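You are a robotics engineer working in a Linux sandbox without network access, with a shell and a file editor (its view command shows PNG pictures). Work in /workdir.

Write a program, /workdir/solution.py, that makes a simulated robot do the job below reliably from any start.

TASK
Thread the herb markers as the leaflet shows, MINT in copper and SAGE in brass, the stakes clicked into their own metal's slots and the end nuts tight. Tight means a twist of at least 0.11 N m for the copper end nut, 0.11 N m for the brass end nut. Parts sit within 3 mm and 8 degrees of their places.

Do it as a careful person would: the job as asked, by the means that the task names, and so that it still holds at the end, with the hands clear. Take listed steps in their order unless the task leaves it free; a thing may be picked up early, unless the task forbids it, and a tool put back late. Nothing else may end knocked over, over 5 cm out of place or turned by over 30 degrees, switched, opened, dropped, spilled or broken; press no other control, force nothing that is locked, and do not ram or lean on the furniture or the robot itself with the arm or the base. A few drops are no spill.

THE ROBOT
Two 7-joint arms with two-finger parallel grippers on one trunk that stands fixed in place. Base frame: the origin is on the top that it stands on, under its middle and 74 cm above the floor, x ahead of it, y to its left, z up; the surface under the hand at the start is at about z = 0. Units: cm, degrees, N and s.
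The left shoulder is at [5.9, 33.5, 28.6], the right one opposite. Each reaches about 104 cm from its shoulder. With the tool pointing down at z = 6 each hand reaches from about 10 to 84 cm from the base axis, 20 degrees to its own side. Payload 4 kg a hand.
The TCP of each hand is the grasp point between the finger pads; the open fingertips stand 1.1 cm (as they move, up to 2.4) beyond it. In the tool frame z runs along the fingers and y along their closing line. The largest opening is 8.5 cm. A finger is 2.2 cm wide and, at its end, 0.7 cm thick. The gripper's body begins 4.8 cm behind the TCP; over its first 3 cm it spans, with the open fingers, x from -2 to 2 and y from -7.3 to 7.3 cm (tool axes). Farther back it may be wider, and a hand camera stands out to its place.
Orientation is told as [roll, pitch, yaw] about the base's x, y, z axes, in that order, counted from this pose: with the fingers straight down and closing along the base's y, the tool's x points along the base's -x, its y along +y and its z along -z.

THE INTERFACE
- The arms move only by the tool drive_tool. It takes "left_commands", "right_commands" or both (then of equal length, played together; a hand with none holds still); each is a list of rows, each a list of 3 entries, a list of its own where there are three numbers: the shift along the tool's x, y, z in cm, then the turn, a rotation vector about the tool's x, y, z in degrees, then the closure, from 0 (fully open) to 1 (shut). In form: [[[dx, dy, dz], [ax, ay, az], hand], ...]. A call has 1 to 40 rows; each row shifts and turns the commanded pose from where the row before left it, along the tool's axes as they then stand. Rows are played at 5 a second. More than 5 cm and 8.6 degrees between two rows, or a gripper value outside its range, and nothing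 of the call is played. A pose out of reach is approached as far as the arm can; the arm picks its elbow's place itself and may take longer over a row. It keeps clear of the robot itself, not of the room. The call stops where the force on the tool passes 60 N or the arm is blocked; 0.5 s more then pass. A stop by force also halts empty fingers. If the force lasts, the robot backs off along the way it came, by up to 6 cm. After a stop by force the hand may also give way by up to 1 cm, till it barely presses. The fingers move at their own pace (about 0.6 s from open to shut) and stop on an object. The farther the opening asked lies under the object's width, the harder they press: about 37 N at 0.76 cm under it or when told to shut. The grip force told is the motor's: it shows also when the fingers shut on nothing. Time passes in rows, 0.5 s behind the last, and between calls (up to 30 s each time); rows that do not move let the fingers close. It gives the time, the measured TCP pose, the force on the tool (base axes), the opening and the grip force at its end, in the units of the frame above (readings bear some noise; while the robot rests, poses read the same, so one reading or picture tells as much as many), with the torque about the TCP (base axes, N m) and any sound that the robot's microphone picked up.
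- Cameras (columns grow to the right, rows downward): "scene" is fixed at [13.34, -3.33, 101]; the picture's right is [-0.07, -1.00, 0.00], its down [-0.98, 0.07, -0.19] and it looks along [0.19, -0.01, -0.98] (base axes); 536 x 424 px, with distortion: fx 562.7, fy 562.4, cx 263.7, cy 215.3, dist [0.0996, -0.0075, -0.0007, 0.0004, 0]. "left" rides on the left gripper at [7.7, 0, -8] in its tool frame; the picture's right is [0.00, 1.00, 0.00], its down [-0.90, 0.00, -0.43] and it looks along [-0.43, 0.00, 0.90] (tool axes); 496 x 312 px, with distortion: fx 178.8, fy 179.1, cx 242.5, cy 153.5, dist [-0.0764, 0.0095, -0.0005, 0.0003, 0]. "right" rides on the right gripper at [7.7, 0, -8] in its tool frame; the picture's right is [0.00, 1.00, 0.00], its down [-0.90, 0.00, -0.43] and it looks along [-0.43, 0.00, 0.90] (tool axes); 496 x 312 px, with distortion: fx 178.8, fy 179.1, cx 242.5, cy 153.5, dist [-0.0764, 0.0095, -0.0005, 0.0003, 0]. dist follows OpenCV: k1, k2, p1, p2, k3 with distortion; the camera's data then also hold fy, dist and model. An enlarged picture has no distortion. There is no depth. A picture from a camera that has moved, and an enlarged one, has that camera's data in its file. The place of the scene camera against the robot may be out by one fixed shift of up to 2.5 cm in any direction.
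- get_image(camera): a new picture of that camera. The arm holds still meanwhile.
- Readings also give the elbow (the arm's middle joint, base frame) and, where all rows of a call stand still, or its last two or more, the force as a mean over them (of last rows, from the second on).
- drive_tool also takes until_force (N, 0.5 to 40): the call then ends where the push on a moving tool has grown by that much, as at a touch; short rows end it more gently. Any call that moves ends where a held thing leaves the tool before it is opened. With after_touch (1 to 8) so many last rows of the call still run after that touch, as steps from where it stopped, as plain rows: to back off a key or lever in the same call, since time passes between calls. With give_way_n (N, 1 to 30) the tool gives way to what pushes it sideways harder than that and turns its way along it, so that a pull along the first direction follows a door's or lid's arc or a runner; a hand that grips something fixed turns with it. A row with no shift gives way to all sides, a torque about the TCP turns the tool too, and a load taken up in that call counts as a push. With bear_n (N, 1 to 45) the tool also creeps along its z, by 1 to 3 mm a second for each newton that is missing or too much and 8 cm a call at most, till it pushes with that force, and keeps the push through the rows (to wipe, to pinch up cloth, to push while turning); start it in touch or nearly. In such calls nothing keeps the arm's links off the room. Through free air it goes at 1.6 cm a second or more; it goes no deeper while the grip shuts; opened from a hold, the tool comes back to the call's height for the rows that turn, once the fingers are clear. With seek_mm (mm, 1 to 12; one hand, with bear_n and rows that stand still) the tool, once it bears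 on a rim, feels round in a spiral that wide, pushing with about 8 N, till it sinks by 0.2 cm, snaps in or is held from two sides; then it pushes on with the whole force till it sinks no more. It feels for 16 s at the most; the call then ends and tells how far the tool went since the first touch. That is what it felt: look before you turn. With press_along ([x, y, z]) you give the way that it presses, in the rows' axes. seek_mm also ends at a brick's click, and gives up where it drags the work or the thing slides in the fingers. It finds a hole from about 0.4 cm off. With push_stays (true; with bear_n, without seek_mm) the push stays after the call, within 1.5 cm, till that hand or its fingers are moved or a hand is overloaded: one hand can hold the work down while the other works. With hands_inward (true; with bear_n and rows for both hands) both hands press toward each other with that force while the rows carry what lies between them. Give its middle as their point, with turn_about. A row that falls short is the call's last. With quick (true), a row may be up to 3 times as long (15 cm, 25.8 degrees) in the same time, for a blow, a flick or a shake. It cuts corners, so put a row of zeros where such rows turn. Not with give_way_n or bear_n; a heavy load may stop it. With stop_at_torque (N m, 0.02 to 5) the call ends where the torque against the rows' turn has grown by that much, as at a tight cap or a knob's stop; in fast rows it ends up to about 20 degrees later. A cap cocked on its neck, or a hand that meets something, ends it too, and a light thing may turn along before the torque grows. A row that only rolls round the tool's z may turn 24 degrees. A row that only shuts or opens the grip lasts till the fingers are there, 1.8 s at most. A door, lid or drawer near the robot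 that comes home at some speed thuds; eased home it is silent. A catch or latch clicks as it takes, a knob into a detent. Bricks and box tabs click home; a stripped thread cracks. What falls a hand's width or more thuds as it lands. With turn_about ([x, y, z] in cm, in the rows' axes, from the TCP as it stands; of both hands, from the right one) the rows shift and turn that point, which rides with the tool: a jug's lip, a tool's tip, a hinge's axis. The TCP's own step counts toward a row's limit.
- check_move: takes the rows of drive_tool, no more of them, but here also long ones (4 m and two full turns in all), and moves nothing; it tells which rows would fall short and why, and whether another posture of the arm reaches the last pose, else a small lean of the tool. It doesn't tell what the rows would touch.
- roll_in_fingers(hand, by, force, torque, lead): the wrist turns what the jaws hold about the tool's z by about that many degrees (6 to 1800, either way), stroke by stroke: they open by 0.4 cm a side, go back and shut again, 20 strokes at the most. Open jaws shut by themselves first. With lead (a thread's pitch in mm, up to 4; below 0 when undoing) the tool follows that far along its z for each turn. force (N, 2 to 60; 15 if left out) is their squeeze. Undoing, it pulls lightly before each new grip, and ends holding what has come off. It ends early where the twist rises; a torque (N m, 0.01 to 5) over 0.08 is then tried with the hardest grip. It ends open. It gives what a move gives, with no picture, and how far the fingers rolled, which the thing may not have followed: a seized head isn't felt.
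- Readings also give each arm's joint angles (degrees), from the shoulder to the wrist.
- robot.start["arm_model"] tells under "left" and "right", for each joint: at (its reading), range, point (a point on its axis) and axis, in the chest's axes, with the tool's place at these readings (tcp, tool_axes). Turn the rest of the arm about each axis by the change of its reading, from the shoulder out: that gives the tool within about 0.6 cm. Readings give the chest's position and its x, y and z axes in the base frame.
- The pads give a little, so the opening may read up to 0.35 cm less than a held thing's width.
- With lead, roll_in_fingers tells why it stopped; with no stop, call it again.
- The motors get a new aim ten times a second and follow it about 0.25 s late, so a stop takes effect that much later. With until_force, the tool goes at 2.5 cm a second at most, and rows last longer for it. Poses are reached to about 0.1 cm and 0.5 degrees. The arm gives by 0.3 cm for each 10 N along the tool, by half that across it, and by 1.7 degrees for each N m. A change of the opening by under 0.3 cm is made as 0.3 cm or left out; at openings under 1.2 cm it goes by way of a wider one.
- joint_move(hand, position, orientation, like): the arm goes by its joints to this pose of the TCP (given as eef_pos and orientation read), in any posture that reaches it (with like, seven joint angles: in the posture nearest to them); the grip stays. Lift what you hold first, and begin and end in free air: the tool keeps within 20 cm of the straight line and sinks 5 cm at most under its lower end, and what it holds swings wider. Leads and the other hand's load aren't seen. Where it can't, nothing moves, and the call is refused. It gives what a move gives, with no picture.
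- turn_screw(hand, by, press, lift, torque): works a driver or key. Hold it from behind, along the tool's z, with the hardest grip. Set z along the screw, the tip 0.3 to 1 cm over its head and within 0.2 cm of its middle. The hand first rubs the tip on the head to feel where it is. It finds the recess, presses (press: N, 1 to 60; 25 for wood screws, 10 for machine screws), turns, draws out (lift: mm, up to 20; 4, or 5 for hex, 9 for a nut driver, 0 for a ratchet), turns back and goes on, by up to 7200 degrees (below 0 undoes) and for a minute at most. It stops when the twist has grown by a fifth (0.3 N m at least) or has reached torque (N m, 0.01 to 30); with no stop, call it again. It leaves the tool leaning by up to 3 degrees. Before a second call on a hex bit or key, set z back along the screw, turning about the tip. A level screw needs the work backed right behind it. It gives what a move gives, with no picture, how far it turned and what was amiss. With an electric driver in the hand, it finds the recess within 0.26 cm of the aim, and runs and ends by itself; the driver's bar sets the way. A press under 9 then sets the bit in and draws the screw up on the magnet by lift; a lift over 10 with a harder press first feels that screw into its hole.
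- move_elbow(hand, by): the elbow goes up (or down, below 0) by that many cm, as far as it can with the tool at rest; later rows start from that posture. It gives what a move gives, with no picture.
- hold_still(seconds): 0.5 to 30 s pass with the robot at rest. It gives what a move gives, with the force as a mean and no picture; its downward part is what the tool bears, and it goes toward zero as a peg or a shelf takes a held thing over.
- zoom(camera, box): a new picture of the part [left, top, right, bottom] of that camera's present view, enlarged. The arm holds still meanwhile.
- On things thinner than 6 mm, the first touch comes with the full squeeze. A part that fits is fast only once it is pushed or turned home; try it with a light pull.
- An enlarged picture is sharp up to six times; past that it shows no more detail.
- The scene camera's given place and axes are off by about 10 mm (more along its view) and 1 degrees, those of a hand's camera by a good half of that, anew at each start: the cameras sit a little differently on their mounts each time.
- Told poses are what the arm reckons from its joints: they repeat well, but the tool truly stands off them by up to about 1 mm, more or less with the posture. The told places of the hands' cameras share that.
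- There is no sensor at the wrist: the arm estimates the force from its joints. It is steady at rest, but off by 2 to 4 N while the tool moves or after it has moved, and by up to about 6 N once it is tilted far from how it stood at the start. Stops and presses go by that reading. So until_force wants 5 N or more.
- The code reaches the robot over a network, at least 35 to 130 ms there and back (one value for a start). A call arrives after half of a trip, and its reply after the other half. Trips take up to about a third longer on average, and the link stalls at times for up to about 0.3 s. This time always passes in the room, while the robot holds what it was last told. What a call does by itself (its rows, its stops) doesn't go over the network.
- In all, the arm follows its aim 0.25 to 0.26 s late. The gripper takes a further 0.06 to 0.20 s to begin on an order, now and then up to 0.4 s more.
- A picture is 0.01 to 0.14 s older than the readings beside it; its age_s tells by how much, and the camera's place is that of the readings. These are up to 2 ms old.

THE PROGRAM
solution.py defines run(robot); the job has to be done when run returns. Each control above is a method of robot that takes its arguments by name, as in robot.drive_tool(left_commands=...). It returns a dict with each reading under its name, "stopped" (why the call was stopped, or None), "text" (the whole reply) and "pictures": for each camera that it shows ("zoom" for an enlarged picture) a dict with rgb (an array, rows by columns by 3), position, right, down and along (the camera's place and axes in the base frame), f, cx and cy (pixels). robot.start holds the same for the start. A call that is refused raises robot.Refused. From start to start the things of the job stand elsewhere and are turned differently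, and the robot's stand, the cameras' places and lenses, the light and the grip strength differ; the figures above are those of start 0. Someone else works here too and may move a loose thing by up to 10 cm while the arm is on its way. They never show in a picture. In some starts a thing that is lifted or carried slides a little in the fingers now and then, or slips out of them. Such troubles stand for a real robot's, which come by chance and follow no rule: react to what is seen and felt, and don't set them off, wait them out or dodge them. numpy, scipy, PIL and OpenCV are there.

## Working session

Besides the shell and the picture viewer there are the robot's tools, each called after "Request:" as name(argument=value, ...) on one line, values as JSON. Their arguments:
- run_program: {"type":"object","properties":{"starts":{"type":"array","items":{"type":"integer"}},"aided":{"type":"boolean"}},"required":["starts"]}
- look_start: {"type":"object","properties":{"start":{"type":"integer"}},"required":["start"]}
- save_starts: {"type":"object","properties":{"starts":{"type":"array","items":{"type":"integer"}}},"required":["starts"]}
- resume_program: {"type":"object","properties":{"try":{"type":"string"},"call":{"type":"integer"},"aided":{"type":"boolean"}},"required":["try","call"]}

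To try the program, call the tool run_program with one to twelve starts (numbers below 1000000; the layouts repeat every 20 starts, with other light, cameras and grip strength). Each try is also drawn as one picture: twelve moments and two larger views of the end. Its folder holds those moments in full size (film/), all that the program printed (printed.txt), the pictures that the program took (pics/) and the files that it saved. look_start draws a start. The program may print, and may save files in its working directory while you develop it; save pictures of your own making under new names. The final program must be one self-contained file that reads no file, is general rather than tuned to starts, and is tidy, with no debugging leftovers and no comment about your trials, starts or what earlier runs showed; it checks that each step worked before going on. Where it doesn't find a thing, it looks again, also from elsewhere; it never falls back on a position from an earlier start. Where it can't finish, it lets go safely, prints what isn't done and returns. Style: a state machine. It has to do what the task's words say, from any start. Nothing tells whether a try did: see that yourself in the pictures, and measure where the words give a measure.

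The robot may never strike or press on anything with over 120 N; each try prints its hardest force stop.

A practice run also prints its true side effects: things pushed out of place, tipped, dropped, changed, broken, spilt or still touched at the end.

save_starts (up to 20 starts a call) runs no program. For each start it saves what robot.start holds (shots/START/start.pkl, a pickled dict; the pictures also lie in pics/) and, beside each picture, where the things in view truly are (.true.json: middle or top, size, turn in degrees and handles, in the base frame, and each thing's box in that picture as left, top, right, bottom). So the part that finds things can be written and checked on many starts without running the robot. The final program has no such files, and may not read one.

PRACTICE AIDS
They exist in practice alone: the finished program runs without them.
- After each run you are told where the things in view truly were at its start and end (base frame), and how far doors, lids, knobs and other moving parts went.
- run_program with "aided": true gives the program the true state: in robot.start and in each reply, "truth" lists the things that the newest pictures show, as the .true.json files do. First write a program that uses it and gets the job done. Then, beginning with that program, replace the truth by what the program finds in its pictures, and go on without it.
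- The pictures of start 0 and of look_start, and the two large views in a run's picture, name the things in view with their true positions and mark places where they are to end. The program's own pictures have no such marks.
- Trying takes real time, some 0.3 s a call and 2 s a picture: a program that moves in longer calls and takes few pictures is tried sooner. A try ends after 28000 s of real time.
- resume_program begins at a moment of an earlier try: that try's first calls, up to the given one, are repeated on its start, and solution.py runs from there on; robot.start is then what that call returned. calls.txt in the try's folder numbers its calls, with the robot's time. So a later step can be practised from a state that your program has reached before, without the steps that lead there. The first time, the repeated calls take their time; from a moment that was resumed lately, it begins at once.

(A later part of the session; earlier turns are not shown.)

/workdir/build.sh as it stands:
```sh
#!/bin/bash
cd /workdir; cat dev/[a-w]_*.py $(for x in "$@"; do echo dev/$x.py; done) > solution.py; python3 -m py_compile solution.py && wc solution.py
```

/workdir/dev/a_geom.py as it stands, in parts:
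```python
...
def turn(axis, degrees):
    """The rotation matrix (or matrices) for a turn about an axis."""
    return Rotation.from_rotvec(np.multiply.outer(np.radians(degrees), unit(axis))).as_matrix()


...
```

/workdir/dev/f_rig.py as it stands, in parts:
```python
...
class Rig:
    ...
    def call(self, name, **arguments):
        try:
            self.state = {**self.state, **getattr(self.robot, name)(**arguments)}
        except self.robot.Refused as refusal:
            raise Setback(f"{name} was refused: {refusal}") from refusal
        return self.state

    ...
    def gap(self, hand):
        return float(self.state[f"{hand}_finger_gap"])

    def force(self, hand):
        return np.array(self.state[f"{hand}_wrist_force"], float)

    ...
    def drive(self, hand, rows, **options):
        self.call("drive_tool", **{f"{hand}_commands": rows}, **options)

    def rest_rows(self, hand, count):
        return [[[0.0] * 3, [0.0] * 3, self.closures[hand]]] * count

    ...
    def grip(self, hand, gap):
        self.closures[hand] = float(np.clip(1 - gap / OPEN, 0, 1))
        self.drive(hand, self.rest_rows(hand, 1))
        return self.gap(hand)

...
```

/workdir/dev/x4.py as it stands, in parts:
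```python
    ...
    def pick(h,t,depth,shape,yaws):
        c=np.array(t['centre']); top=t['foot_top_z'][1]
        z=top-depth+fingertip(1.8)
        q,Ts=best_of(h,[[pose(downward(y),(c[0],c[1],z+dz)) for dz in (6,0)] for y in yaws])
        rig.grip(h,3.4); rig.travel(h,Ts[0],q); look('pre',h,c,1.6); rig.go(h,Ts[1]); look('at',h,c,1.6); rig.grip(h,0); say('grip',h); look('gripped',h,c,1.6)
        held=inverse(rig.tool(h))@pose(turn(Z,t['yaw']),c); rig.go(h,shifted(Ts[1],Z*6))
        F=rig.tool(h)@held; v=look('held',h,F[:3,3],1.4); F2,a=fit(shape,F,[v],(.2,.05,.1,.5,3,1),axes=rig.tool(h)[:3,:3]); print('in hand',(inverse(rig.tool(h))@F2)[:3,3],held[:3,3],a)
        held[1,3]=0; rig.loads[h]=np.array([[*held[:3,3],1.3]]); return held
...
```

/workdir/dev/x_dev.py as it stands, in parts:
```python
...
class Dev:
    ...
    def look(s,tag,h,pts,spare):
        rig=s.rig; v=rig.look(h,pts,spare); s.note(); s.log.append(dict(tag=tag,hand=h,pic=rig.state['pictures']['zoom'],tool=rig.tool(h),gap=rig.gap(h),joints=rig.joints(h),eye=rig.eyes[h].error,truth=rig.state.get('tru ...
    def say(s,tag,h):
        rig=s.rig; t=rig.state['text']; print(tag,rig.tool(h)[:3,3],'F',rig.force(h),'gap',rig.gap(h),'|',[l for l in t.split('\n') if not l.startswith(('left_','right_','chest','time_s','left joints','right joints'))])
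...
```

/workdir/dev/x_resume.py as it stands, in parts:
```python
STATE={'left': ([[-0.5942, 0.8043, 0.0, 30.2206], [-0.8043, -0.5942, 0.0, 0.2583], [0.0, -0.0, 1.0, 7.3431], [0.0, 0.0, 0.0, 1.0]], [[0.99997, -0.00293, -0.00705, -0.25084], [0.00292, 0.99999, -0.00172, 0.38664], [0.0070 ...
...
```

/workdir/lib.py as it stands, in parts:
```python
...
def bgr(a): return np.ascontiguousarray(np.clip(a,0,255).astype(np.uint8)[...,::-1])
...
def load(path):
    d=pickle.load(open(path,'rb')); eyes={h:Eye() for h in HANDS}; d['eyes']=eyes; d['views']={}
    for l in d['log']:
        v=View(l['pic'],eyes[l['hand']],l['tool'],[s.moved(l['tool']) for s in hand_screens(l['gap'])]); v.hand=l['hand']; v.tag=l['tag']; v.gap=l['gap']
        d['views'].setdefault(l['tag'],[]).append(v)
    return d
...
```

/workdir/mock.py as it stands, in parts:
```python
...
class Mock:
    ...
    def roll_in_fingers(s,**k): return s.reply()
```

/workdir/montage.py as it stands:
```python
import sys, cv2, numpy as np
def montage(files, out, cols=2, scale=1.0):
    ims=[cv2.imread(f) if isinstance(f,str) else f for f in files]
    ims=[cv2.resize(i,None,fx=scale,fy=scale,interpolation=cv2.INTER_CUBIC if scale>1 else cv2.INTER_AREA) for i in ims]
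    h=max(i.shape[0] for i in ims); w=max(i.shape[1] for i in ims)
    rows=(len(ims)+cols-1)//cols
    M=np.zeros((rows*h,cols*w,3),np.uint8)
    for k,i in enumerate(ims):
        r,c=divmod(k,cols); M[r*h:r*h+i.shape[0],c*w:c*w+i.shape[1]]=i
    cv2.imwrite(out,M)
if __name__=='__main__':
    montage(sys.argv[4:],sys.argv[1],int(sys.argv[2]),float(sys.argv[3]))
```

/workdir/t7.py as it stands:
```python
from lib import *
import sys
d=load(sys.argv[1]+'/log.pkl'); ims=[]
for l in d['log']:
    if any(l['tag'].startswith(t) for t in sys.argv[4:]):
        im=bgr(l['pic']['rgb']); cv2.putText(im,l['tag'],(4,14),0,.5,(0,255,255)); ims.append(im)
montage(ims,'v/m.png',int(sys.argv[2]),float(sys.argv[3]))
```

Request:
resume_program(try="012_start3", call=69, aided=true)

```text
start 3: the program ran to its end; ended at 315 s after 147 calls; force stops 0; side effects: marker end1 is still touched; picture: runs/013_start3/film.png
truly, at the start (base frame, cm): threading jig middle [30.3, 0.3, 3.7], turned 54.0 degrees; round glass bead middle [42.3, -36.2, 0.6], turned 81.0 degrees; teal letter bead middle [39.4, 25.6, 1.7], turned -124.0 degrees; pink letter bead middle [20.9, 28.4, 0.9], turned -100.0 degrees; yellow letter bead middle [33.9, 30.0, 1.7], turned -174.0 degrees; red letter bead middle [25.4, 19.5, 1.7], turned -17.0 degrees; round glass bead middle [26.0, -36.4, 0.6], turned -95.0 degrees; blue letter bead middle [26.5, 15.2, 1.7], turned 168.0 degrees; green letter bead middle [35.1, 36.7, 0.9], turned 177.0 degrees; orange letter bead middle [25.3, 36.1, 0.9], turned 155.0 degrees; purple letter bead middle [32.5, 21.2, 1.7], turned -51.0 degrees; copper marker stake middle [33.0, -18.5, 2.8], turned -90.0 degrees; copper end nut middle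 [24.0, -29.9, 1.7], turned -153.0 degrees; brass marker stake middle [33.0, -24.0, 2.8], turned -90.0 degrees; brass end nut middle [24.3, -13.6, 0.9], turned -146.0 degrees; white letter bead middle [37.4, 20.9, 1.7], turned -87.0 degrees
truly, at the end (base frame, cm): threading jig middle [30.2, 0.3, 3.7], turned 54.0 degrees; teal letter bead middle [27.6, -3.4, 10.7], turned -126.0 degrees; pink letter bead middle [20.9, 28.4, 0.9], turned -100.0 degrees; yellow letter bead middle [27.5, -3.3, 12.5], turned 144.0 degrees; red letter bead middle [27.6, -3.3, 14.3], turned -39.0 degrees; round glass bead middle [26.0, -36.4, 0.6], turned -95.0 degrees; blue letter bead middle [26.5, 15.2, 1.7], turned 168.0 degrees; green letter bead middle [35.1, 36.7, 0.9], turned 177.0 degrees; orange letter bead middle [25.3, 36.1, 0.9], turned 155.0 degrees; purple letter bead middle [27.6, -3.4, 16.1], turned -37.0 degrees; copper marker stake middle [27.6, -3.3, 9.5], turned 54.0 degrees; copper end nut middle [27.6, -3.3, 18.4], turned -130.0 degrees; brass marker stake middle [33.3, -24.2, 2.8], turned -89.0 degrees; brass end nut middle [24.3, -13.6, 0.9], turned -146.0 degrees; teal t-shirt middle [38.0, -48.7, 3.2], its own corners (two of the hem, then the upper outer ends) [[38.5, -56.6, 0.1], [37.6, -49.4, 0.1], [47.8, -43.7, 0.1], [30.3, -54.2, 0.1]], the middle of its top edge [40.2, -40.3, 0.5], 20% lying open; grey letter bead middle [37.4, 15.7, 1.7], turned -80.0 degrees
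s line, as far along as the tool got"]
seek [27.56 -3.22 16.5 ] F [ 2.3 -0.3  3.4] gap 1.79 | ['the left tool went since the first touch: [0.18, 0.28, -4.37]', 'stopped in row 5 (left hand): it sank and bears again, or is held from two sides; the commanded pose is now the measured one']
down True bottom 13.60 of 13.60 [27.58 -3.21 16.69] F [-0.6  0.6  1.6] gap 1.79 | []
open [27.59 -3.21 16.81] F [-0.3  0.8 -0.8] gap 3.04 | []
[('round glass bead', [27.6, -3.3, 9.2], 133.0, 0), ('teal letter bead', [27.6, -3.3, 10.7], -126.0, 0), ('yellow letter bead', [27.5, -3.2, 12.5], 144.0, 0), ('red letter bead', [27.6, -3.2, 14.3], -40.0, 0), ('copper marker stake', [27.6, -3.3, 9.5], 53.0, 0)]
--- purple letter bead 0.25
grip [32.48 21.18  3.89] F [-0.5 -0.7  1.7] gap 1.79 | []
in hand [ 0.01 -0.02  2.31] [-0.02  0.    2.19] 0.675186660828391
over [27.7  -3.51 21.85] F [-0.1  0.6  1.8] gap 1.79 | ['5.91 times; it has an f, cx and cy of its own']
touch False bottom 17.75 [27.68 -3.57 20.84] F [0.  0.5 1.1] gap 1.79 | ["stopped in row 8 (left hand): the force on the tool changed by as much as was asked; the commanded pose now lies on the row's line, as far along as the tool got"]
seek [27.57 -3.26 18.26] F [-0.1  0.2  3.4] gap 1.79 | ['the left tool went since the first touch: [-0.13, 0.3, -2.57]', 'stopped in row 5 (left hand): it sank and bears again, or is held from two sides; the commanded pose is now the measured one']
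down True bottom 15.49 of 15.40 [27.58 -3.28 18.58] F [ 1.3 -0.7  0.6] gap 1.79 | []
open [27.58 -3.29 18.58] F [ 1.4 -0.6  0.6] gap 3.0 | []
[('round glass bead', [27.6, -3.3, 9.2], 133.0, 0), ('teal letter bead', [27.6, -3.3, 10.7], -126.0, 0), ('yellow letter bead', [27.5, -3.3, 12.5], 143.0, 0), ('red letter bead', [27.6, -3.3, 14.3], -40.0, 0), ('purple letter bead', [27.6, -3.2, 16.1], -37.0, 0), ('copper marker stake', [27.6, -3.3, 9.5], 53.0, 0)]
{'name': 'copper end nut', 'centre': [24.3, -30.2, 1.7], 'size': [1.7, 1.7, 1.8], 'yaw': -153.0, 'tilt': 0, 'foot_top_z': [0.8, 2.6]}
grip [ 24.32 -30.15   3.51] F [-0.3 -1.7  3. ] gap 1.68 | []
in hand [ 0.13 -0.01  1.89] [ 0.04 -0.03  1.81] 0.9169511166985268
over [27.58 -3.36 21.43] F [-0.8 -0.8  0. ] gap 1.68 | ['5.90 times; it has an f, cx and cy of its own']
touch False bottom 17.45 [27.52 -3.3  20.16] F [0.1 0.1 2.3] gap 1.68 | ["stopped in row 9 (left hand): the force on the tool changed by as much as was asked; the commanded pose now lies on the row's line, as far along as the tool got"]
```

```bash
cd /workdir; head -36 runs/013_start3/printed.txt | cut -c1-200; python3 t7.py runs/013_start3 6 0.62 held over1 on after nut_on at; tail -3 runs/013_start3/calls.txt
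```

```text
resumed ['stopped', 'text', 'time_s', 'chest position', 'chest axes', 'truth', 'pictures', 'arm_model']
--- round glass bead 0
grip [ 42.62 -36.29   3.2 ] F [ 0.5  0.8 21.2] gap 1.85 | []
in hand [-0.35  0.    2.58] [-0.34 -0.03  2.6 ] 0.26560486687008145
over [27.71 -3.02 22.  ] F [ 0.8 -0.8  0.2] gap 1.85 | ['5.95 times; it has an f, cx and cy of its own']
touch False bottom 17.74 [27.73 -3.02 20.94] F [0.7 0.6 0.4] gap 1.85 | ["stopped in row 8 (right hand): the force on the tool changed by as much as was asked; the commanded pose now lies on the row's
seek [27.52 -3.28 12.94] F [-0.6  0.2 -0.3] gap 1.85 | ['the right tool went since the first touch: [-0.2, -0.28, -7.99]']
down True bottom 10.09 of 8.80 [27.51 -3.28 13.29] F [-0.8  1.2  0.4] gap 1.85 | []
open [27.52 -3.28 13.28] F [-0.7  0.7  0.6] gap 3.04 | []
[('round glass bead', [27.6, -3.3, 9.2], 133.0, 0), ('copper marker stake', [27.6, -3.3, 9.5], 53.0, 0)]
--- teal letter bead 0
grip [39.39 25.6   3.9 ] F [1.9 0.6 2.4] gap 1.79 | []
in hand [0.03 0.01 2.22] [-0.01 -0.    2.2 ] 0.4137133778530734
over [27.51 -3.35 21.77] F [0.  0.2 1.5] gap 1.79 | ['5.91 times; it has an f, cx and cy of its own']
touch True bottom 17.09 [27.53 -3.36 20.19] F [-0.2  1.5  1.4] gap 1.79 | []
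down True bottom 10.05 of 10.00 [27.56 -3.34 13.15] F [-0.8 -0.7  1.4] gap 1.79 | []
open [27.56 -3.33 13.14] F [-0.8 -0.7  1.4] gap 3.04 | []
[('round glass bead', [27.6, -3.3, 9.2], 133.0, 0), ('teal letter bead', [27.6, -3.3, 10.7], -126.0, 0), ('copper marker stake', [27.6, -3.3, 9.5], 53.0, 0)]
--- yellow letter bead 0.1
grip [33.87 30.04  3.88] F [-1.2  1.   1.2] gap 1.79 | []
in hand [ 0.09 -0.02  2.32] [ 0.04 -0.03  2.18] 0.5135605815639991
over [27.68 -3.42 21.76] F [1.6 0.6 1.4] gap 1.79 | ['5.91 times; it has an f, cx and cy of its own']
touch False bottom 17.78 [27.66 -3.41 20.86] F [-0.8  0.4  2.9] gap 1.79 | ["stopped in row 8 (left hand): the force on the tool changed by as much as was asked; the commanded pose now lies on the row
seek [27.54 -3.17 14.7 ] F [ 1.  -0.1  2.4] gap 1.79 | ['the left tool went since the first touch: [-0.14, 0.26, -6.17]', 'stopped in row 5 (left hand): it sank and bears again, or is held from two si
down True bottom 11.82 of 11.80 [27.54 -3.14 14.9 ] F [ 0.6 -0.8  0. ] gap 1.79 | []
open [27.51 -3.16 14.95] F [0.8 0.4 0.8] gap 3.0 | []
[('round glass bead', [27.6, -3.3, 9.2], 133.0, 0), ('teal letter bead', [27.6, -3.3, 10.7], -126.0, 0), ('yellow letter bead', [27.5, -3.2, 12.5], 144.0, 0), ('copper marker stake', [27.6, -3.3, 9.5]
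--- red letter bead 0.17
grip [25.39 19.49  3.89] F [ 0.9 -0.1  2.9] gap 1.79 | []
in hand [ 0.04 -0.02  2.32] [-0.01  0.01  2.19] 0.6360669443577687
over [27.43 -3.48 21.81] F [0.6 0.4 1.3] gap 1.79 | ['5.91 times; it has an f, cx and cy of its own']
touch False bottom 17.77 [27.38 -3.5  20.86] F [-0.3  0.1  0.9] gap 1.79 | ["stopped in row 8 (left hand): the force on the tool changed by as much as was asked; the commanded pose now lies on the row
seek [27.56 -3.22 16.5 ] F [ 2.3 -0.3  3.4] gap 1.79 | ['the left tool went since the first touch: [0.18, 0.28, -4.37]', 'stopped in row 5 (left hand): it sank and bears again, or is held from two sid
down True bottom 13.60 of 13.60 [27.58 -3.21 16.69] F [-0.6  0.6  1.6] gap 1.79 | []
open [27.59 -3.21 16.81] F [-0.3  0.8 -0.8] gap 3.04 | []
[('round glass bead', [27.6, -3.3, 9.2], 133.0, 0), ('teal letter bead', [27.6, -3.3, 10.7], -126.0, 0), ('yellow letter bead', [27.5, -3.2, 12.5], 144.0, 0), ('red letter bead', [27.6, -3.2, 14.3], -
214 312.6 s zoom
215 314.9 s drive_tool
216 315.0 s zoom
```

View /workdir/v/m.png

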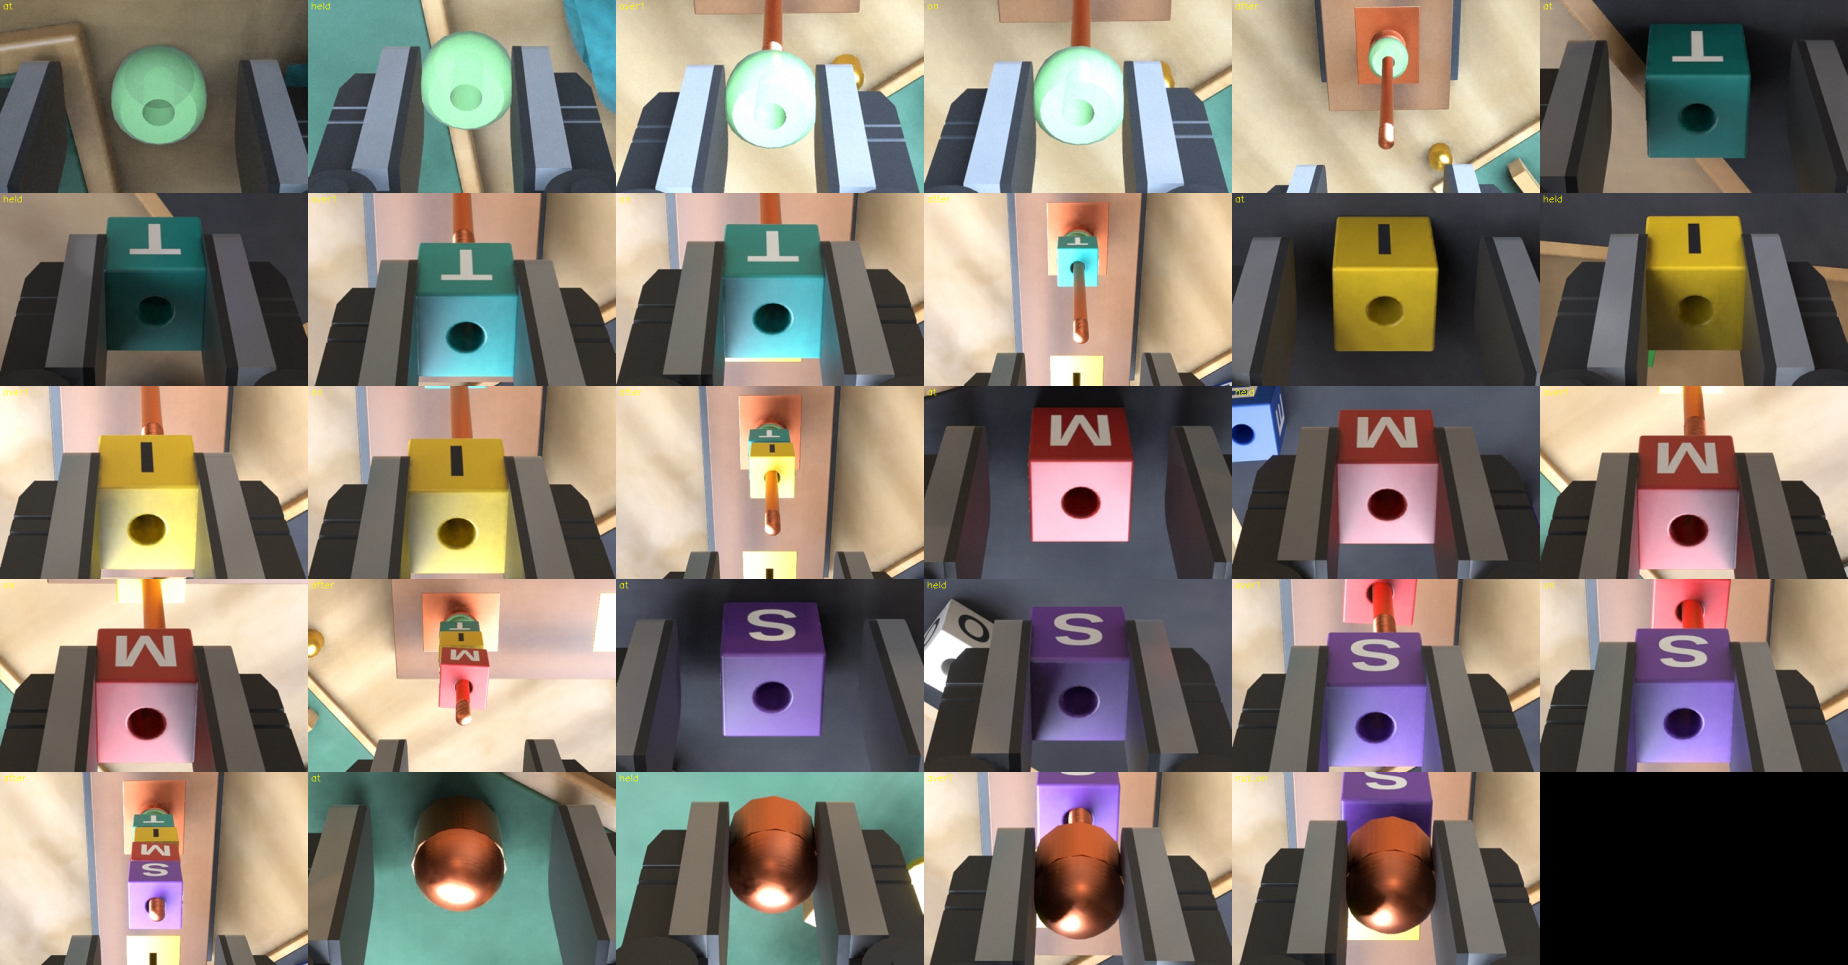

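```bash
cd /workdir
cat > dev/x5.py <<'E'
def body(d,rig,truth,look,say):
    h='left'; rig.eyes[h].error=np.array(STATE[h][1]); rig.closures[h]=1.; rod=np.array([27.6,-3.3,17.8])
    def tr(): print([(x['name'][:9],x['centre'],x['yaw'],x['tilt']) for x in rig.state['truth'] if x['centre'][2]>3.5])
    rig.drive(h,rig.rest_rows(h,3),bear_n=5); say('bear',h); look('n',h,rod,1.6); tr()
    for k in range(6):
        rig.call('roll_in_fingers',hand=h,by=360,force=15,torque=.16,lead=1.5); print(rig.state['text'].split('chest axes')[-1][-600:]); say('roll',h); look('n',h,rod,1.6); tr()
        if 'twist' in rig.state['text'] and k>2: break
E
./build.sh x_resume x_dev x5
```

```text
  878  5519 45501 solution.py
```

Request:
resume_program(try="013_start3", call=216, aided=true)

```text
start 3: the program ran to its end; ended at 511 s after 16 calls; force stops 0; side effects: none; picture: runs/014_start3/film.png
truly, at the start (base frame, cm): threading jig middle [30.3, 0.3, 3.7], turned 54.0 degrees; round glass bead middle [42.3, -36.2, 0.6], turned 81.0 degrees; teal letter bead middle [39.4, 25.6, 1.7], turned -124.0 degrees; pink letter bead middle [20.9, 28.4, 0.9], turned -100.0 degrees; yellow letter bead middle [33.9, 30.0, 1.7], turned -174.0 degrees; red letter bead middle [25.4, 19.5, 1.7], turned -17.0 degrees; round glass bead middle [26.0, -36.4, 0.6], turned -95.0 degrees; blue letter bead middle [26.5, 15.2, 1.7], turned 168.0 degrees; green letter bead middle [35.1, 36.7, 0.9], turned 177.0 degrees; orange letter bead middle [25.3, 36.1, 0.9], turned 155.0 degrees; purple letter bead middle [32.5, 21.2, 1.7], turned -51.0 degrees; copper marker stake middle [33.0, -18.5, 2.8], turned -90.0 degrees; copper end nut middle [24.0, -29.9, 1.7],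 turned -153.0 degrees; brass marker stake middle [33.0, -24.0, 2.8], turned -90.0 degrees; brass end nut middle [24.3, -13.6, 0.9], turned -146.0 degrees; white letter bead middle [37.4, 20.9, 1.7], turned -87.0 degrees
truly, at the end (base frame, cm): threading jig middle [30.2, 0.3, 3.7], turned 54.0 degrees; teal letter bead middle [27.6, -3.4, 10.7], turned -127.0 degrees; pink letter bead middle [20.9, 28.4, 0.9], turned -100.0 degrees; yellow letter bead middle [27.5, -3.3, 12.5], turned 143.0 degrees; red letter bead middle [27.5, -3.3, 14.3], turned -40.0 degrees; round glass bead middle [26.0, -36.4, 0.6], turned -95.0 degrees; blue letter bead middle [26.5, 15.2, 1.7], turned 168.0 degrees; green letter bead middle [35.1, 36.7, 0.9], turned 177.0 degrees; orange letter bead middle [25.3, 36.1, 0.9], turned 155.0 degrees; purple letter bead middle [27.5, -3.3, 16.1], turned -38.0 degrees; copper marker stake middle [27.6, -3.3, 9.5], turned 54.0 degrees; copper end nut middle [27.6, -3.3, 17.9], turned -135.0 degrees; brass marker stake middle [33.3, -24.2, 2.8], turned -89.0 degrees; brass end nut middle [24.3, -13.6, 0.9], turned -146.0 degrees; teal t-shirt middle [38.0, -48.7, 3.2], its own corners (two of the hem, then the upper outer ends) [[38.5, -56.6, 0.1], [37.6, -49.4, 0.1], [47.8, -43.7, 0.1], [30.3, -54.2, 0.1]], the middle of its top edge [40.2, -40.3, 0.5], 20% lying open; grey letter bead middle [37.4, 15.7, 1.7], turned -80.0 degrees
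 ('yellow le', [27.5, -3.3, 12.5], 144.0, 0), ('red lette', [27.6, -3.3, 14.3], -39.0, 0), ('purple le', [27.6, -3.4, 16.1], -37.0, 0), ('copper ma', [27.6, -3.3, 9.5], 54.0, 0), ('copper en', [27.6, -3.3, 18.2], -136.0, 0)]
: [[1.0, 0.0, 0.0], [0.0, 1.0, 0.0], [0.0, 0.0, 1.0]]
fingers rolled: 360.0
strokes: 4
roll [27.57 -3.28 19.86] F [1.6 1.2 0.9] gap 2.56 | ['fingers rolled: 360.0', 'strokes: 4']
[('threading', [30.2, 0.3, 3.7], 54.0, 0), ('round gla', [27.6, -3.3, 9.2], 133.0, 0), ('teal lett', [27.6, -3.4, 10.7], -126.0, 0), ('yellow le', [27.5, -3.3, 12.5], 144.0, 0), ('red lette', [27.5, -3.3, 14.3], -40.0, 0), ('purple le', [27.5, -3.3, 16.1], -37.0, 0), ('copper ma', [27.6, -3.3, 9.5], 54.0, 0), ('copper en', [27.6, -3.3, 18.1], -141.0, 0)]
: [[1.0, 0.0, 0.0], [0.0, 1.0, 0.0], [0.0, 0.0, 1.0]]
fingers rolled: 360.0
strokes: 4
roll [27.55 -3.32 19.76] F [-0.9 -0.5  1.5] gap 2.52 | ['fingers rolled: 360.0', 'strokes: 4']
[('threading', [30.2, 0.3, 3.7], 54.0, 0), ('round gla', [27.6, -3.3, 9.2], 133.0, 0), ('teal lett', [27.6, -3.4, 10.7], -126.0, 0), ('yellow le', [27.5, -3.3, 12.5], 144.0, 0), ('red lette', [27.5, -3.3, 14.3], -40.0, 0), ('purple le', [27.5, -3.3, 16.1], -37.0, 0), ('copper ma', [27.6, -3.3, 9.5], 54.0, 0), ('copper en', [27.6, -3.3, 18.0], -148.0, 0)]
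: [[1.0, 0.0, 0.0], [0.0, 1.0, 0.0], [0.0, 0.0, 1.0]]
fingers rolled: 360.0
strokes: 4
roll [27.58 -3.28 19.68] F [-1.  -0.3  3.2] gap 2.52 | ['fingers rolled: 360.0', 'strokes: 4']
[('threading', [30.2, 0.3, 3.7], 54.0, 0), ('round gla', [27.6, -3.3, 9.2], 133.0, 0), ('teal lett', [27.6, -3.4, 10.7], -126.0, 0), ('yellow le', [27.5, -3.3, 12.5], 144.0, 0), ('red lette', [27.5, -3.3, 14.3], -40.0, 0), ('purple le', [27.5, -3.3, 16.1], -37.0, 0), ('copper ma', [27.6, -3.3, 9.5], 54.0, 0), ('copper en', [27.6, -3.3, 18.0], -150.0, 0)]
: [[1.0, 0.0, 0.0], [0.0, 1.0, 0.0], [0.0, 0.0, 1.0]]
fingers rolled: 333.0
strokes: 5
stopped: the twist at the wrist rose to the torque asked for
roll [27.53 -3.34 19.54] F [0.9 0.4 0. ] gap 2.52 | ['fingers rolled: 333.0', 'strokes: 5', 'stopped: the twist at the wrist rose to the torque asked for']
[('threading', [30.2, 0.3, 3.7], 54.0, 0), ('round gla', [27.6, -3.3, 9.2], 133.0, 0), ('teal lett', [27.6, -3.4, 10.7], -127.0, 0), ('yellow le', [27.5, -3.3, 12.5], 143.0, 0), ('red lette', [27.5, -3.3, 14.3], -40.0, 0), ('purple le', [27.5, -3.3, 16.1], -38.0, 0), ('copper ma', [27.6, -3.3, 9.5], 54.0, 0), ('copper en', [27.6, -3.3, 17.9], -135.0, 0)]
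```

```bash
cd /workdir; cut -c1-330 runs/014_start3/printed.txt | sed -e "s/\[('threading.*('purple/(purple/" | grep -v '^: \|^fingers\|^strokes' | head -8; tail -16 runs/014_start3/calls.txt | tr '\n' ';'; ls runs/014_start3; cat runs/014_start3/*.txt | grep -i -E "went|moving|turned" | head -5 | cut -c1-200; python3 t7.py runs/014_start3 4 0.8 n
```

```text
resumed ['stopped', 'text', 'time_s', 'chest position', 'chest axes', '5.90 times; it has an f, cx and cy of its own', 'truth', 'pictures', 'arm_model']
bear [27.53 -3.31 20.16] F [-0.3  0.8  6.6] gap 1.68 | []
(purple le', [27.6, -3.4, 16.1], -37.0, 0), ('copper ma', [27.6, -3.3, 9.5], 54.0, 0), ('copper en', [27.6
roll [27.55 -3.28 20.05] F [2.  1.4 0.8] gap 2.6 | ['fingers rolled: 360.0', 'strokes: 4']
(purple le', [27.6, -3.4, 16.1], -37.0, 0), ('copper ma', [27.6, -3.3, 9.5], 54.0, 0), ('copper en', [27.6
roll [27.6  -3.23 20.  ] F [ 1.4  1.2 -0.3] gap 2.56 | ['fingers rolled: 360.0', 'strokes: 4']
(purple le', [27.6, -3.4, 16.1], -37.0, 0), ('copper ma', [27.6, -3.3, 9.5], 54.0, 0), ('copper en', [27.6
roll [27.57 -3.28 19.86] F [1.6 1.2 0.9] gap 2.56 | ['fingers rolled: 360.0', 'strokes: 4']
217 315.0 s get_image;218 315.1 s get_image;219 316.3 s drive_tool;220 316.3 s zoom;221 347.6 s roll_in_fingers;222 347.7 s zoom;223 379.1 s roll_in_fingers;224 379.1 s zoom;225 410.5 s roll_in_fingers;226 410.6 s zoom;227 441.6 s roll_in_fingers;228 441.6 s zoom;229 472.9 s roll_in_fingers;230 472.9 s zoom;231 510.9 s roll_in_fingers;232 510.9 s zoom;calls.txt
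film
film.png
log.pkl
pics
printed.txt
solution.py
```

View /workdir/v/m.png

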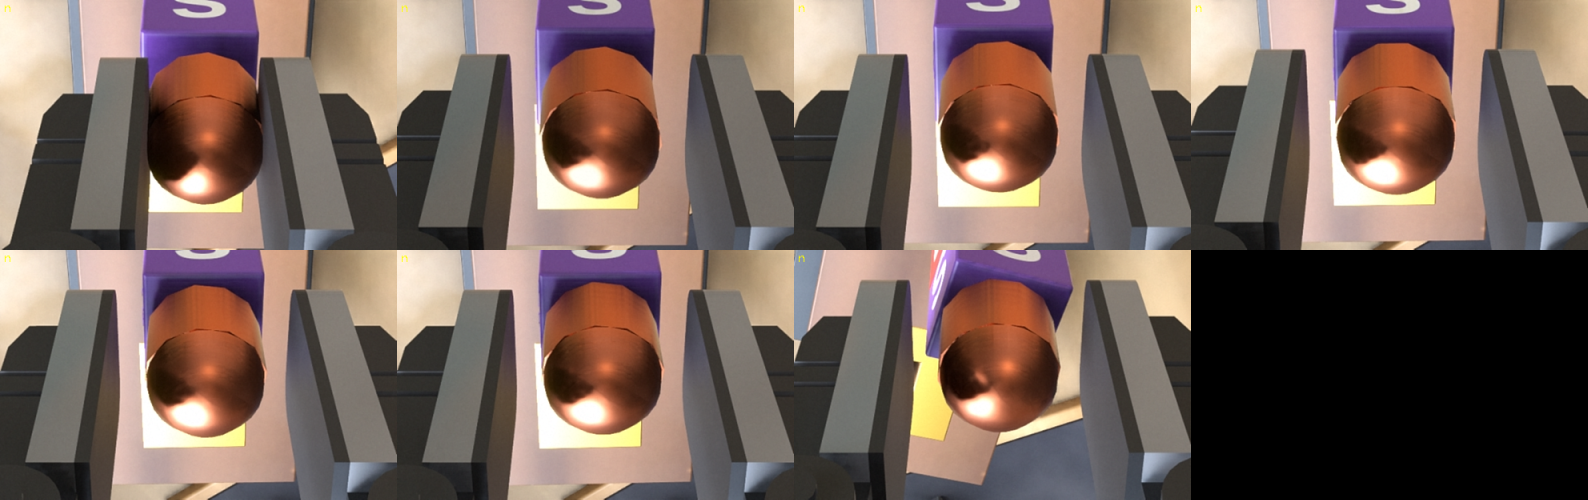

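```bash
cd /workdir
cat > dev/x5.py <<'E'
def body(d,rig,truth,look,say):
    h='left'; rig.eyes[h].error=np.array(STATE[h][1]); rig.closures[h]=1-rig.gap(h)/8.5; rod=np.array([27.6,-3.3,17.8])
    def tr(): return [(x['name'][:9],x['yaw']) for x in rig.state['truth'] if x['centre'][2]>15 or 'jig' in x['name']]
    def tq(): rig.call('hold_still',seconds=.6); return rig.state['left_wrist_torque'][2]
    print('open',tq(),tq()); rig.grip(h,0); print('shut',tq(),tq())
    for k in range(22):
        rig.drive(h,[[[0,0,0],[0,0,1.5],1]]*2); heard=[l for l in rig.state['text'].split('\n') if 'heard' in l]; t=tq(); look('n',h,rod,1.6); print(k,round(rig.state['left_orientation'][2],1),t,rig.force(h),rig.state['left_grip_force'],tr(),heard)
    rig.grip(h,2.6); print('open',tq())
E
./build.sh x_resume x_dev x5
```

```text
  879  5530 45642 solution.py
```

Request:
resume_program(try="014_start3", call=232, aided=true)

```text
start 3: the program ran to its end; ended at 566 s after 75 calls; force stops 0; side effects: none; picture: runs/015_start3/film.png
truly, at the start (base frame, cm): threading jig middle [30.3, 0.3, 3.7], turned 54.0 degrees; round glass bead middle [42.3, -36.2, 0.6], turned 81.0 degrees; teal letter bead middle [39.4, 25.6, 1.7], turned -124.0 degrees; pink letter bead middle [20.9, 28.4, 0.9], turned -100.0 degrees; yellow letter bead middle [33.9, 30.0, 1.7], turned -174.0 degrees; red letter bead middle [25.4, 19.5, 1.7], turned -17.0 degrees; round glass bead middle [26.0, -36.4, 0.6], turned -95.0 degrees; blue letter bead middle [26.5, 15.2, 1.7], turned 168.0 degrees; green letter bead middle [35.1, 36.7, 0.9], turned 177.0 degrees; orange letter bead middle [25.3, 36.1, 0.9], turned 155.0 degrees; purple letter bead middle [32.5, 21.2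, 1.7], turned -51.0 degrees; copper marker stake middle [33.0, -18.5, 2.8], turned -90.0 degrees; copper end nut middle [24.0, -29.9, 1.7], turned -153.0 degrees; brass marker stake middle [33.0, -24.0, 2.8], turned -90.0 degrees; brass end nut middle [24.3, -13.6, 0.9], turned -146.0 degrees; white letter bead middle [37.4, 20.9, 1.7], turned -87.0 degrees
truly, at the end (base frame, cm): threading jig middle [30.2, 0.3, 3.7], turned 54.0 degrees; teal letter bead middle [27.6, -3.4, 10.7], turned -131.0 degrees; pink letter bead middle [20.9, 28.4, 0.9], turned -100.0 degrees; yellow letter bead middle [27.5, -3.3, 12.5], turned 137.0 degrees; red letter bead middle [27.5, -3.3, 14.3], turned -48.0 degrees; round glass bead middle [26.0, -36.4, 0.6], turned -95.0 degrees; blue letter bead middle [26.5, 15.2, 1.7], turned 168.0 degrees; green letter bead middle [35.1, 36.7, 0.9], turned 177.0 degrees; orange letter bead middle [25.3, 36.1, 0.9], turned 155.0 degrees; purple letter bead middle [27.5, -3.3, 16.1], turned -48.0 degrees; copper marker stake middle [27.6, -3.3, 9.5], turned 54.0 degrees; copper end nut middle [27.6, -3.3, 17.9], turned -153.0 degrees; brass marker stake middle [33.3, -24.2, 2.8], turned -89.0 degrees; brass end nut middle [24.3, -13.6, 0.9], turned -146.0 degrees; teal t-shirt middle [38.0, -48.7, 3.2], its own corners (two of the hem, then the upper outer ends) [[38.5, -56.6, 0.1], [37.6, -49.4, 0.1], [47.8, -43.7, 0.1], [30.3, -54.2, 0.1]], the middle of its top edge [40.2, -40.3, 0.5], 20% lying open; grey letter bead middle [37.4, 15.7, 1.7], turned -80.0 degrees
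resumed ['stopped', 'text', 'time_s', 'chest position', 'chest axes', '5.89 times; it has an f, cx and cy of its own', 'truth', 'pictures', 'arm_model']
open -0.14 -0.13
shut -0.14 -0.14
0 65.3 -0.12 [ 0.4 -1.5  0.9] 31.9 [('threading', 54.0), ('purple le', -39.0), ('copper en', -136.0)] []
1 62.3 -0.07 [-1.2  1.1  1.3] 31.9 [('threading', 54.0), ('purple le', -40.0), ('copper en', -138.0)] []
2 59.5 -0.11 [-0.4 -0.5  1.3] 31.6 [('threading', 54.0), ('purple le', -41.0), ('copper en', -140.0)] []
3 56.3 -0.1 [2.1 1.1 2.7] 31.8 [('threading', 54.0), ('purple le', -41.0), ('copper en', -143.0)] []
4 53.5 -0.03 [-0.2  0.  -0.1] 31.7 [('threading', 54.0), ('purple le', -42.0), ('copper en', -145.0)] []
5 50.4 0.04 [ 0.5 -2.   2. ] 32.0 [('threading', 54.0), ('purple le', -43.0), ('copper en', -147.0)] []
6 47.4 0.03 [-0.5 -0.3  1.9] 32.1 [('threading', 54.0), ('purple le', -44.0), ('copper en', -148.0)] []
7 44.3 0.05 [-0.9  0.   1.2] 31.4 [('threading', 54.0), ('purple le', -45.0), ('copper en', -149.0)] []
8 41.4 -0.01 [-1.2  0.4  0.6] 32.1 [('threading', 54.0), ('purple le', -45.0), ('copper en', -150.0)] []
9 38.1 -0.1 [ 1.5 -0.9  0.7] 31.2 [('threading', 54.0), ('purple le', -46.0), ('copper en', -151.0)] []
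10 35.3 -0.06 [-1.2  1.7  0.9] 31.7 [('threading', 54.0), ('purple le', -46.0), ('copper en', -151.0)] []
11 32.3 0.04 [1.9 0.9 0.9] 31.8 [('threading', 54.0), ('purple le', -47.0), ('copper en', -152.0)] []
12 29.3 -0.06 [-0.7  0.4  1.3] 32.3 [('threading', 54.0), ('purple le', -47.0), ('copper en', -152.0)] []
13 26.2 -0.08 [1.3 0.3 1.1] 32.0 [('threading', 54.0), ('purple le', -47.0), ('copper en', -152.0)] []
14 23.1 -0.06 [-1.3 -0.3  2.8] 31.3 [('threading', 54.0), ('purple le', -47.0), ('copper en', -152.0)] []
15 20.4 -0.16 [-0.3  0.   1.5] 31.7 [('threading', 54.0), ('purple le', -47.0), ('copper en', -152.0)] []
16 17.4 -0.06 [-1.2  0.1  2.1] 31.6 [('threading', 54.0), ('purple le', -48.0), ('copper en', -152.0)] []
17 14.3 -0.07 [-2.4  0.7  0.7] 31.9 [('threading', 54.0), ('purple le', -48.0), ('copper en', -152.0)] []
18 11.2 -0.09 [0.1 1.6 0.8] 31.9 [('threading', 54.0), ('purple le', -48.0), ('copper en', -152.0)] []
19 8.2 -0.06 [-1.3 -0.2  1.2] 31.9 [('threading', 54.0), ('purple le', -48.0), ('copper en', -152.0)] []
20 5.2 0.02 [-0.3 -0.6 -0.2] 31.7 [('threading', 54.0), ('purple le', -48.0), ('copper en', -152.0)] []
21 2.3 -0.01 [0.7 1.1 2.5] 31.9 [('threading', 54.0), ('purple le', -48.0), ('copper en', -153.0)] []
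open -0.09
```

```bash
cd /workdir; cat > dev/x5.py <<'E'
def body(d,rig,truth,look,say):
    h='left'; rig.eyes[h].error=np.array(STATE[h][1]); rig.closures[h]=1-rig.gap(h)/8.5; rod=np.array([27.6,-3.3,17.8])
    def tr(): return [(x['name'][:4],x['yaw']) for x in rig.state['truth'] if x['centre'][2]>10]
    for by,tq in ((200,.05),(45,.05),(45,.05),(45,.05),(90,.08),(90,.11),(90,.11),(90,.14),(90,.17),(90,.17),(90,.2),(90,.25),(90,.3),(90,.5)):
        y=rig.state['left_orientation'][2]; r=rig.call('roll_in_fingers',hand=h,by=by,force=15,torque=tq,lead=.8); t=r['text'].split('chest axes')[-1].split('\n')[1:]; y=rig.state['left_orientation'][2]-y
        look('n',h,rod,1.6); print(by,tq,round(y,1),t,tr())
E
./build.sh x_resume x_dev x5
```

```text
  877  5510 45558 solution.py
```

Request:
resume_program(try="014_start3", call=230, aided=true)

```text
start 3: the program ran to its end; ended at 654 s after 30 calls; force stops 0; side effects: none; picture: runs/016_start3/film.png
truly, at the start (base frame, cm): threading jig middle [30.3, 0.3, 3.7], turned 54.0 degrees; round glass bead middle [42.3, -36.2, 0.6], turned 81.0 degrees; teal letter bead middle [39.4, 25.6, 1.7], turned -124.0 degrees; pink letter bead middle [20.9, 28.4, 0.9], turned -100.0 degrees; yellow letter bead middle [33.9, 30.0, 1.7], turned -174.0 degrees; red letter bead middle [25.4, 19.5, 1.7], turned -17.0 degrees; round glass bead middle [26.0, -36.4, 0.6], turned -95.0 degrees; blue letter bead middle [26.5, 15.2, 1.7], turned 168.0 degrees; green letter bead middle [35.1, 36.7, 0.9], turned 177.0 degrees; orange letter bead middle [25.3, 36.1, 0.9], turned 155.0 degrees; purple letter bead middle [32.5, 21.2, 1.7], turned -51.0 degrees; copper marker stake middle [33.0, -18.5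, 2.8], turned -90.0 degrees; copper end nut middle [24.0, -29.9, 1.7], turned -153.0 degrees; brass marker stake middle [33.0, -24.0, 2.8], turned -90.0 degrees; brass end nut middle [24.3, -13.6, 0.9], turned -146.0 degrees; white letter bead middle [37.4, 20.9, 1.7], turned -87.0 degrees
truly, at the end (base frame, cm): threading jig middle [30.2, 0.3, 3.7], turned 54.0 degrees; round glass bead middle [27.6, -3.3, 9.2], turned 132.0 degrees; teal letter bead middle [27.6, -3.4, 10.7], turned -129.0 degrees; pink letter bead middle [20.9, 28.4, 0.9], turned -100.0 degrees; yellow letter bead middle [27.5, -3.3, 12.5], turned 139.0 degrees; red letter bead middle [27.5, -3.3, 14.3], turned -45.0 degrees; round glass bead middle [26.0, -36.4, 0.6], turned -95.0 degrees; blue letter bead middle [26.5, 15.2, 1.7], turned 168.0 degrees; green letter bead middle [35.1, 36.7, 0.9], turned 177.0 degrees; orange letter bead middle [25.3, 36.1, 0.9], turned 155.0 degrees; purple letter bead middle [27.5, -3.3, 16.1], turned -45.0 degrees; copper marker stake middle [27.6, -3.3, 9.5], turned 54.0 degrees; copper end nut middle [27.6, -3.3, 17.9], turned -153.0 degrees; brass marker stake middle [33.3, -24.2, 2.8], turned -89.0 degrees; brass end nut middle [24.3, -13.6, 0.9], turned -146.0 degrees; teal t-shirt middle [38.0, -48.7, 3.2], its own corners (two of the hem, then the upper outer ends) [[38.5, -56.6, 0.1], [37.6, -49.4, 0.1], [47.8, -43.7, 0.1], [30.3, -54.2, 0.1]], the middle of its top edge [40.2, -40.3, 0.5], 20% lying open
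ed: 200.0', 'strokes: 3'] [('teal', -126.0), ('yell', 144.0), ('red ', -40.0), ('purp', -37.0), ('copp', 10.0)]
45 0.05 -44.9 ['fingers rolled: 45.0', 'strokes: 1'] [('teal', -126.0), ('yell', 143.0), ('red ', -40.0), ('purp', -37.0), ('copp', -35.0)]
45 0.05 -45.1 ['fingers rolled: 45.0', 'strokes: 1'] [('teal', -127.0), ('yell', 143.0), ('red ', -40.0), ('purp', -38.0), ('copp', -80.0)]
45 0.05 13.3 ['fingers rolled: 18.0', 'strokes: 2', 'stopped: the twist at the wrist rose to the torque asked for'] [('teal', -127.0), ('yell', 142.0), ('red ', -42.0), ('purp', -40.0), ('copp', -109.0)]
90 0.08 -8.8 ['fingers rolled: 1.0', 'strokes: 2', 'stopped: the twist at the wrist rose to the torque asked for'] [('teal', -127.0), ('yell', 142.0), ('red ', -42.0), ('purp', -40.0), ('copp', -120.0)]
90 0.11 -3.4 ['fingers rolled: 2.0', 'strokes: 2', 'stopped: the twist at the wrist rose to the torque asked for'] [('teal', -127.0), ('yell', 142.0), ('red ', -42.0), ('purp', -40.0), ('copp', -124.0)]
90 0.11 -1.6 ['fingers rolled: 1.0', 'strokes: 2', 'stopped: the twist at the wrist rose to the torque asked for'] [('teal', -127.0), ('yell', 142.0), ('red ', -42.0), ('purp', -40.0), ('copp', -126.0)]
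90 0.14 -5.5 ['fingers rolled: 2.0', 'strokes: 2', 'stopped: the twist at the wrist rose to the torque asked for'] [('teal', -127.0), ('yell', 142.0), ('red ', -42.0), ('purp', -40.0), ('copp', -131.0)]
90 0.17 -4.9 ['fingers rolled: 2.0', 'strokes: 2', 'stopped: the twist at the wrist rose to the torque asked for'] [('teal', -127.0), ('yell', 142.0), ('red ', -42.0), ('purp', -40.0), ('copp', -136.0)]
90 0.17 -3.6 ['fingers rolled: 2.0', 'strokes: 2', 'stopped: the twist at the wrist rose to the torque asked for'] [('teal', -127.0), ('yell', 142.0), ('red ', -42.0), ('purp', -40.0), ('copp', -140.0)]
90 0.2 -5.5 ['fingers rolled: 2.0', 'strokes: 2', 'stopped: the twist at the wrist rose to the torque asked for'] [('teal', -127.0), ('yell', 142.0), ('red ', -42.0), ('purp', -41.0), ('copp', -144.0)]
90 0.25 38.5 ['fingers rolled: 11.0', 'strokes: 2', 'stopped: the twist at the wrist rose to the torque asked for'] [('teal', -128.0), ('yell', 141.0), ('red ', -43.0), ('purp', -41.0), ('copp', -148.0)]
90 0.3 -29.8 ['fingers rolled: 90.0', 'strokes: 2'] [('teal', -128.0), ('yell', 140.0), ('red ', -44.0), ('purp', -43.0), ('copp', -151.0)]
90 0.5 -29.8 ['fingers rolled: 90.0', 'strokes: 2'] [('teal', -129.0), ('yell', 139.0), ('red ', -45.0), ('purp', -45.0), ('copp', -153.0)]
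```

```bash
cd /workdir
cat > t8.py <<'E'
from lib import *
d=load('runs/012_start3/log.pkl'); e=load('runs/013_start3/log.pkl')
def c(v,x0,y0,x1,y1,h=420): im=bgr(v.rgb)[y0:y1,x0:x1]; k=h/im.shape[0]; return cv2.resize(im,None,fx=k,fy=k,interpolation=cv2.INTER_CUBIC)
V=d['views']; W=e['views']
r1=np.hstack([c(V['hand_pre'][0],205,190,275,280),c(V['hand_at'][0],215,180,275,265),c(V['stake_done'][0],220,180,275,245),c(V['stake_left'][0],170,100,310,260),c(V['stake_left'][0],210,30,270,140)])
r2=np.hstack([c(W['at'][0],160,50,350,250),c(W['held'][0],160,40,350,240),c(W['at'][-1],150,30,340,240),c(W['held'][-1],150,30,340,240)])
w=max(r1.shape[1],r2.shape[1]); cv2.imwrite('v/m.png',np.vstack([np.pad(r,((0,0),(0,w-r.shape[1]),(0,0))) for r in (r1,r2)]))
E
python3 t8.py
```

```text
(no output)
```

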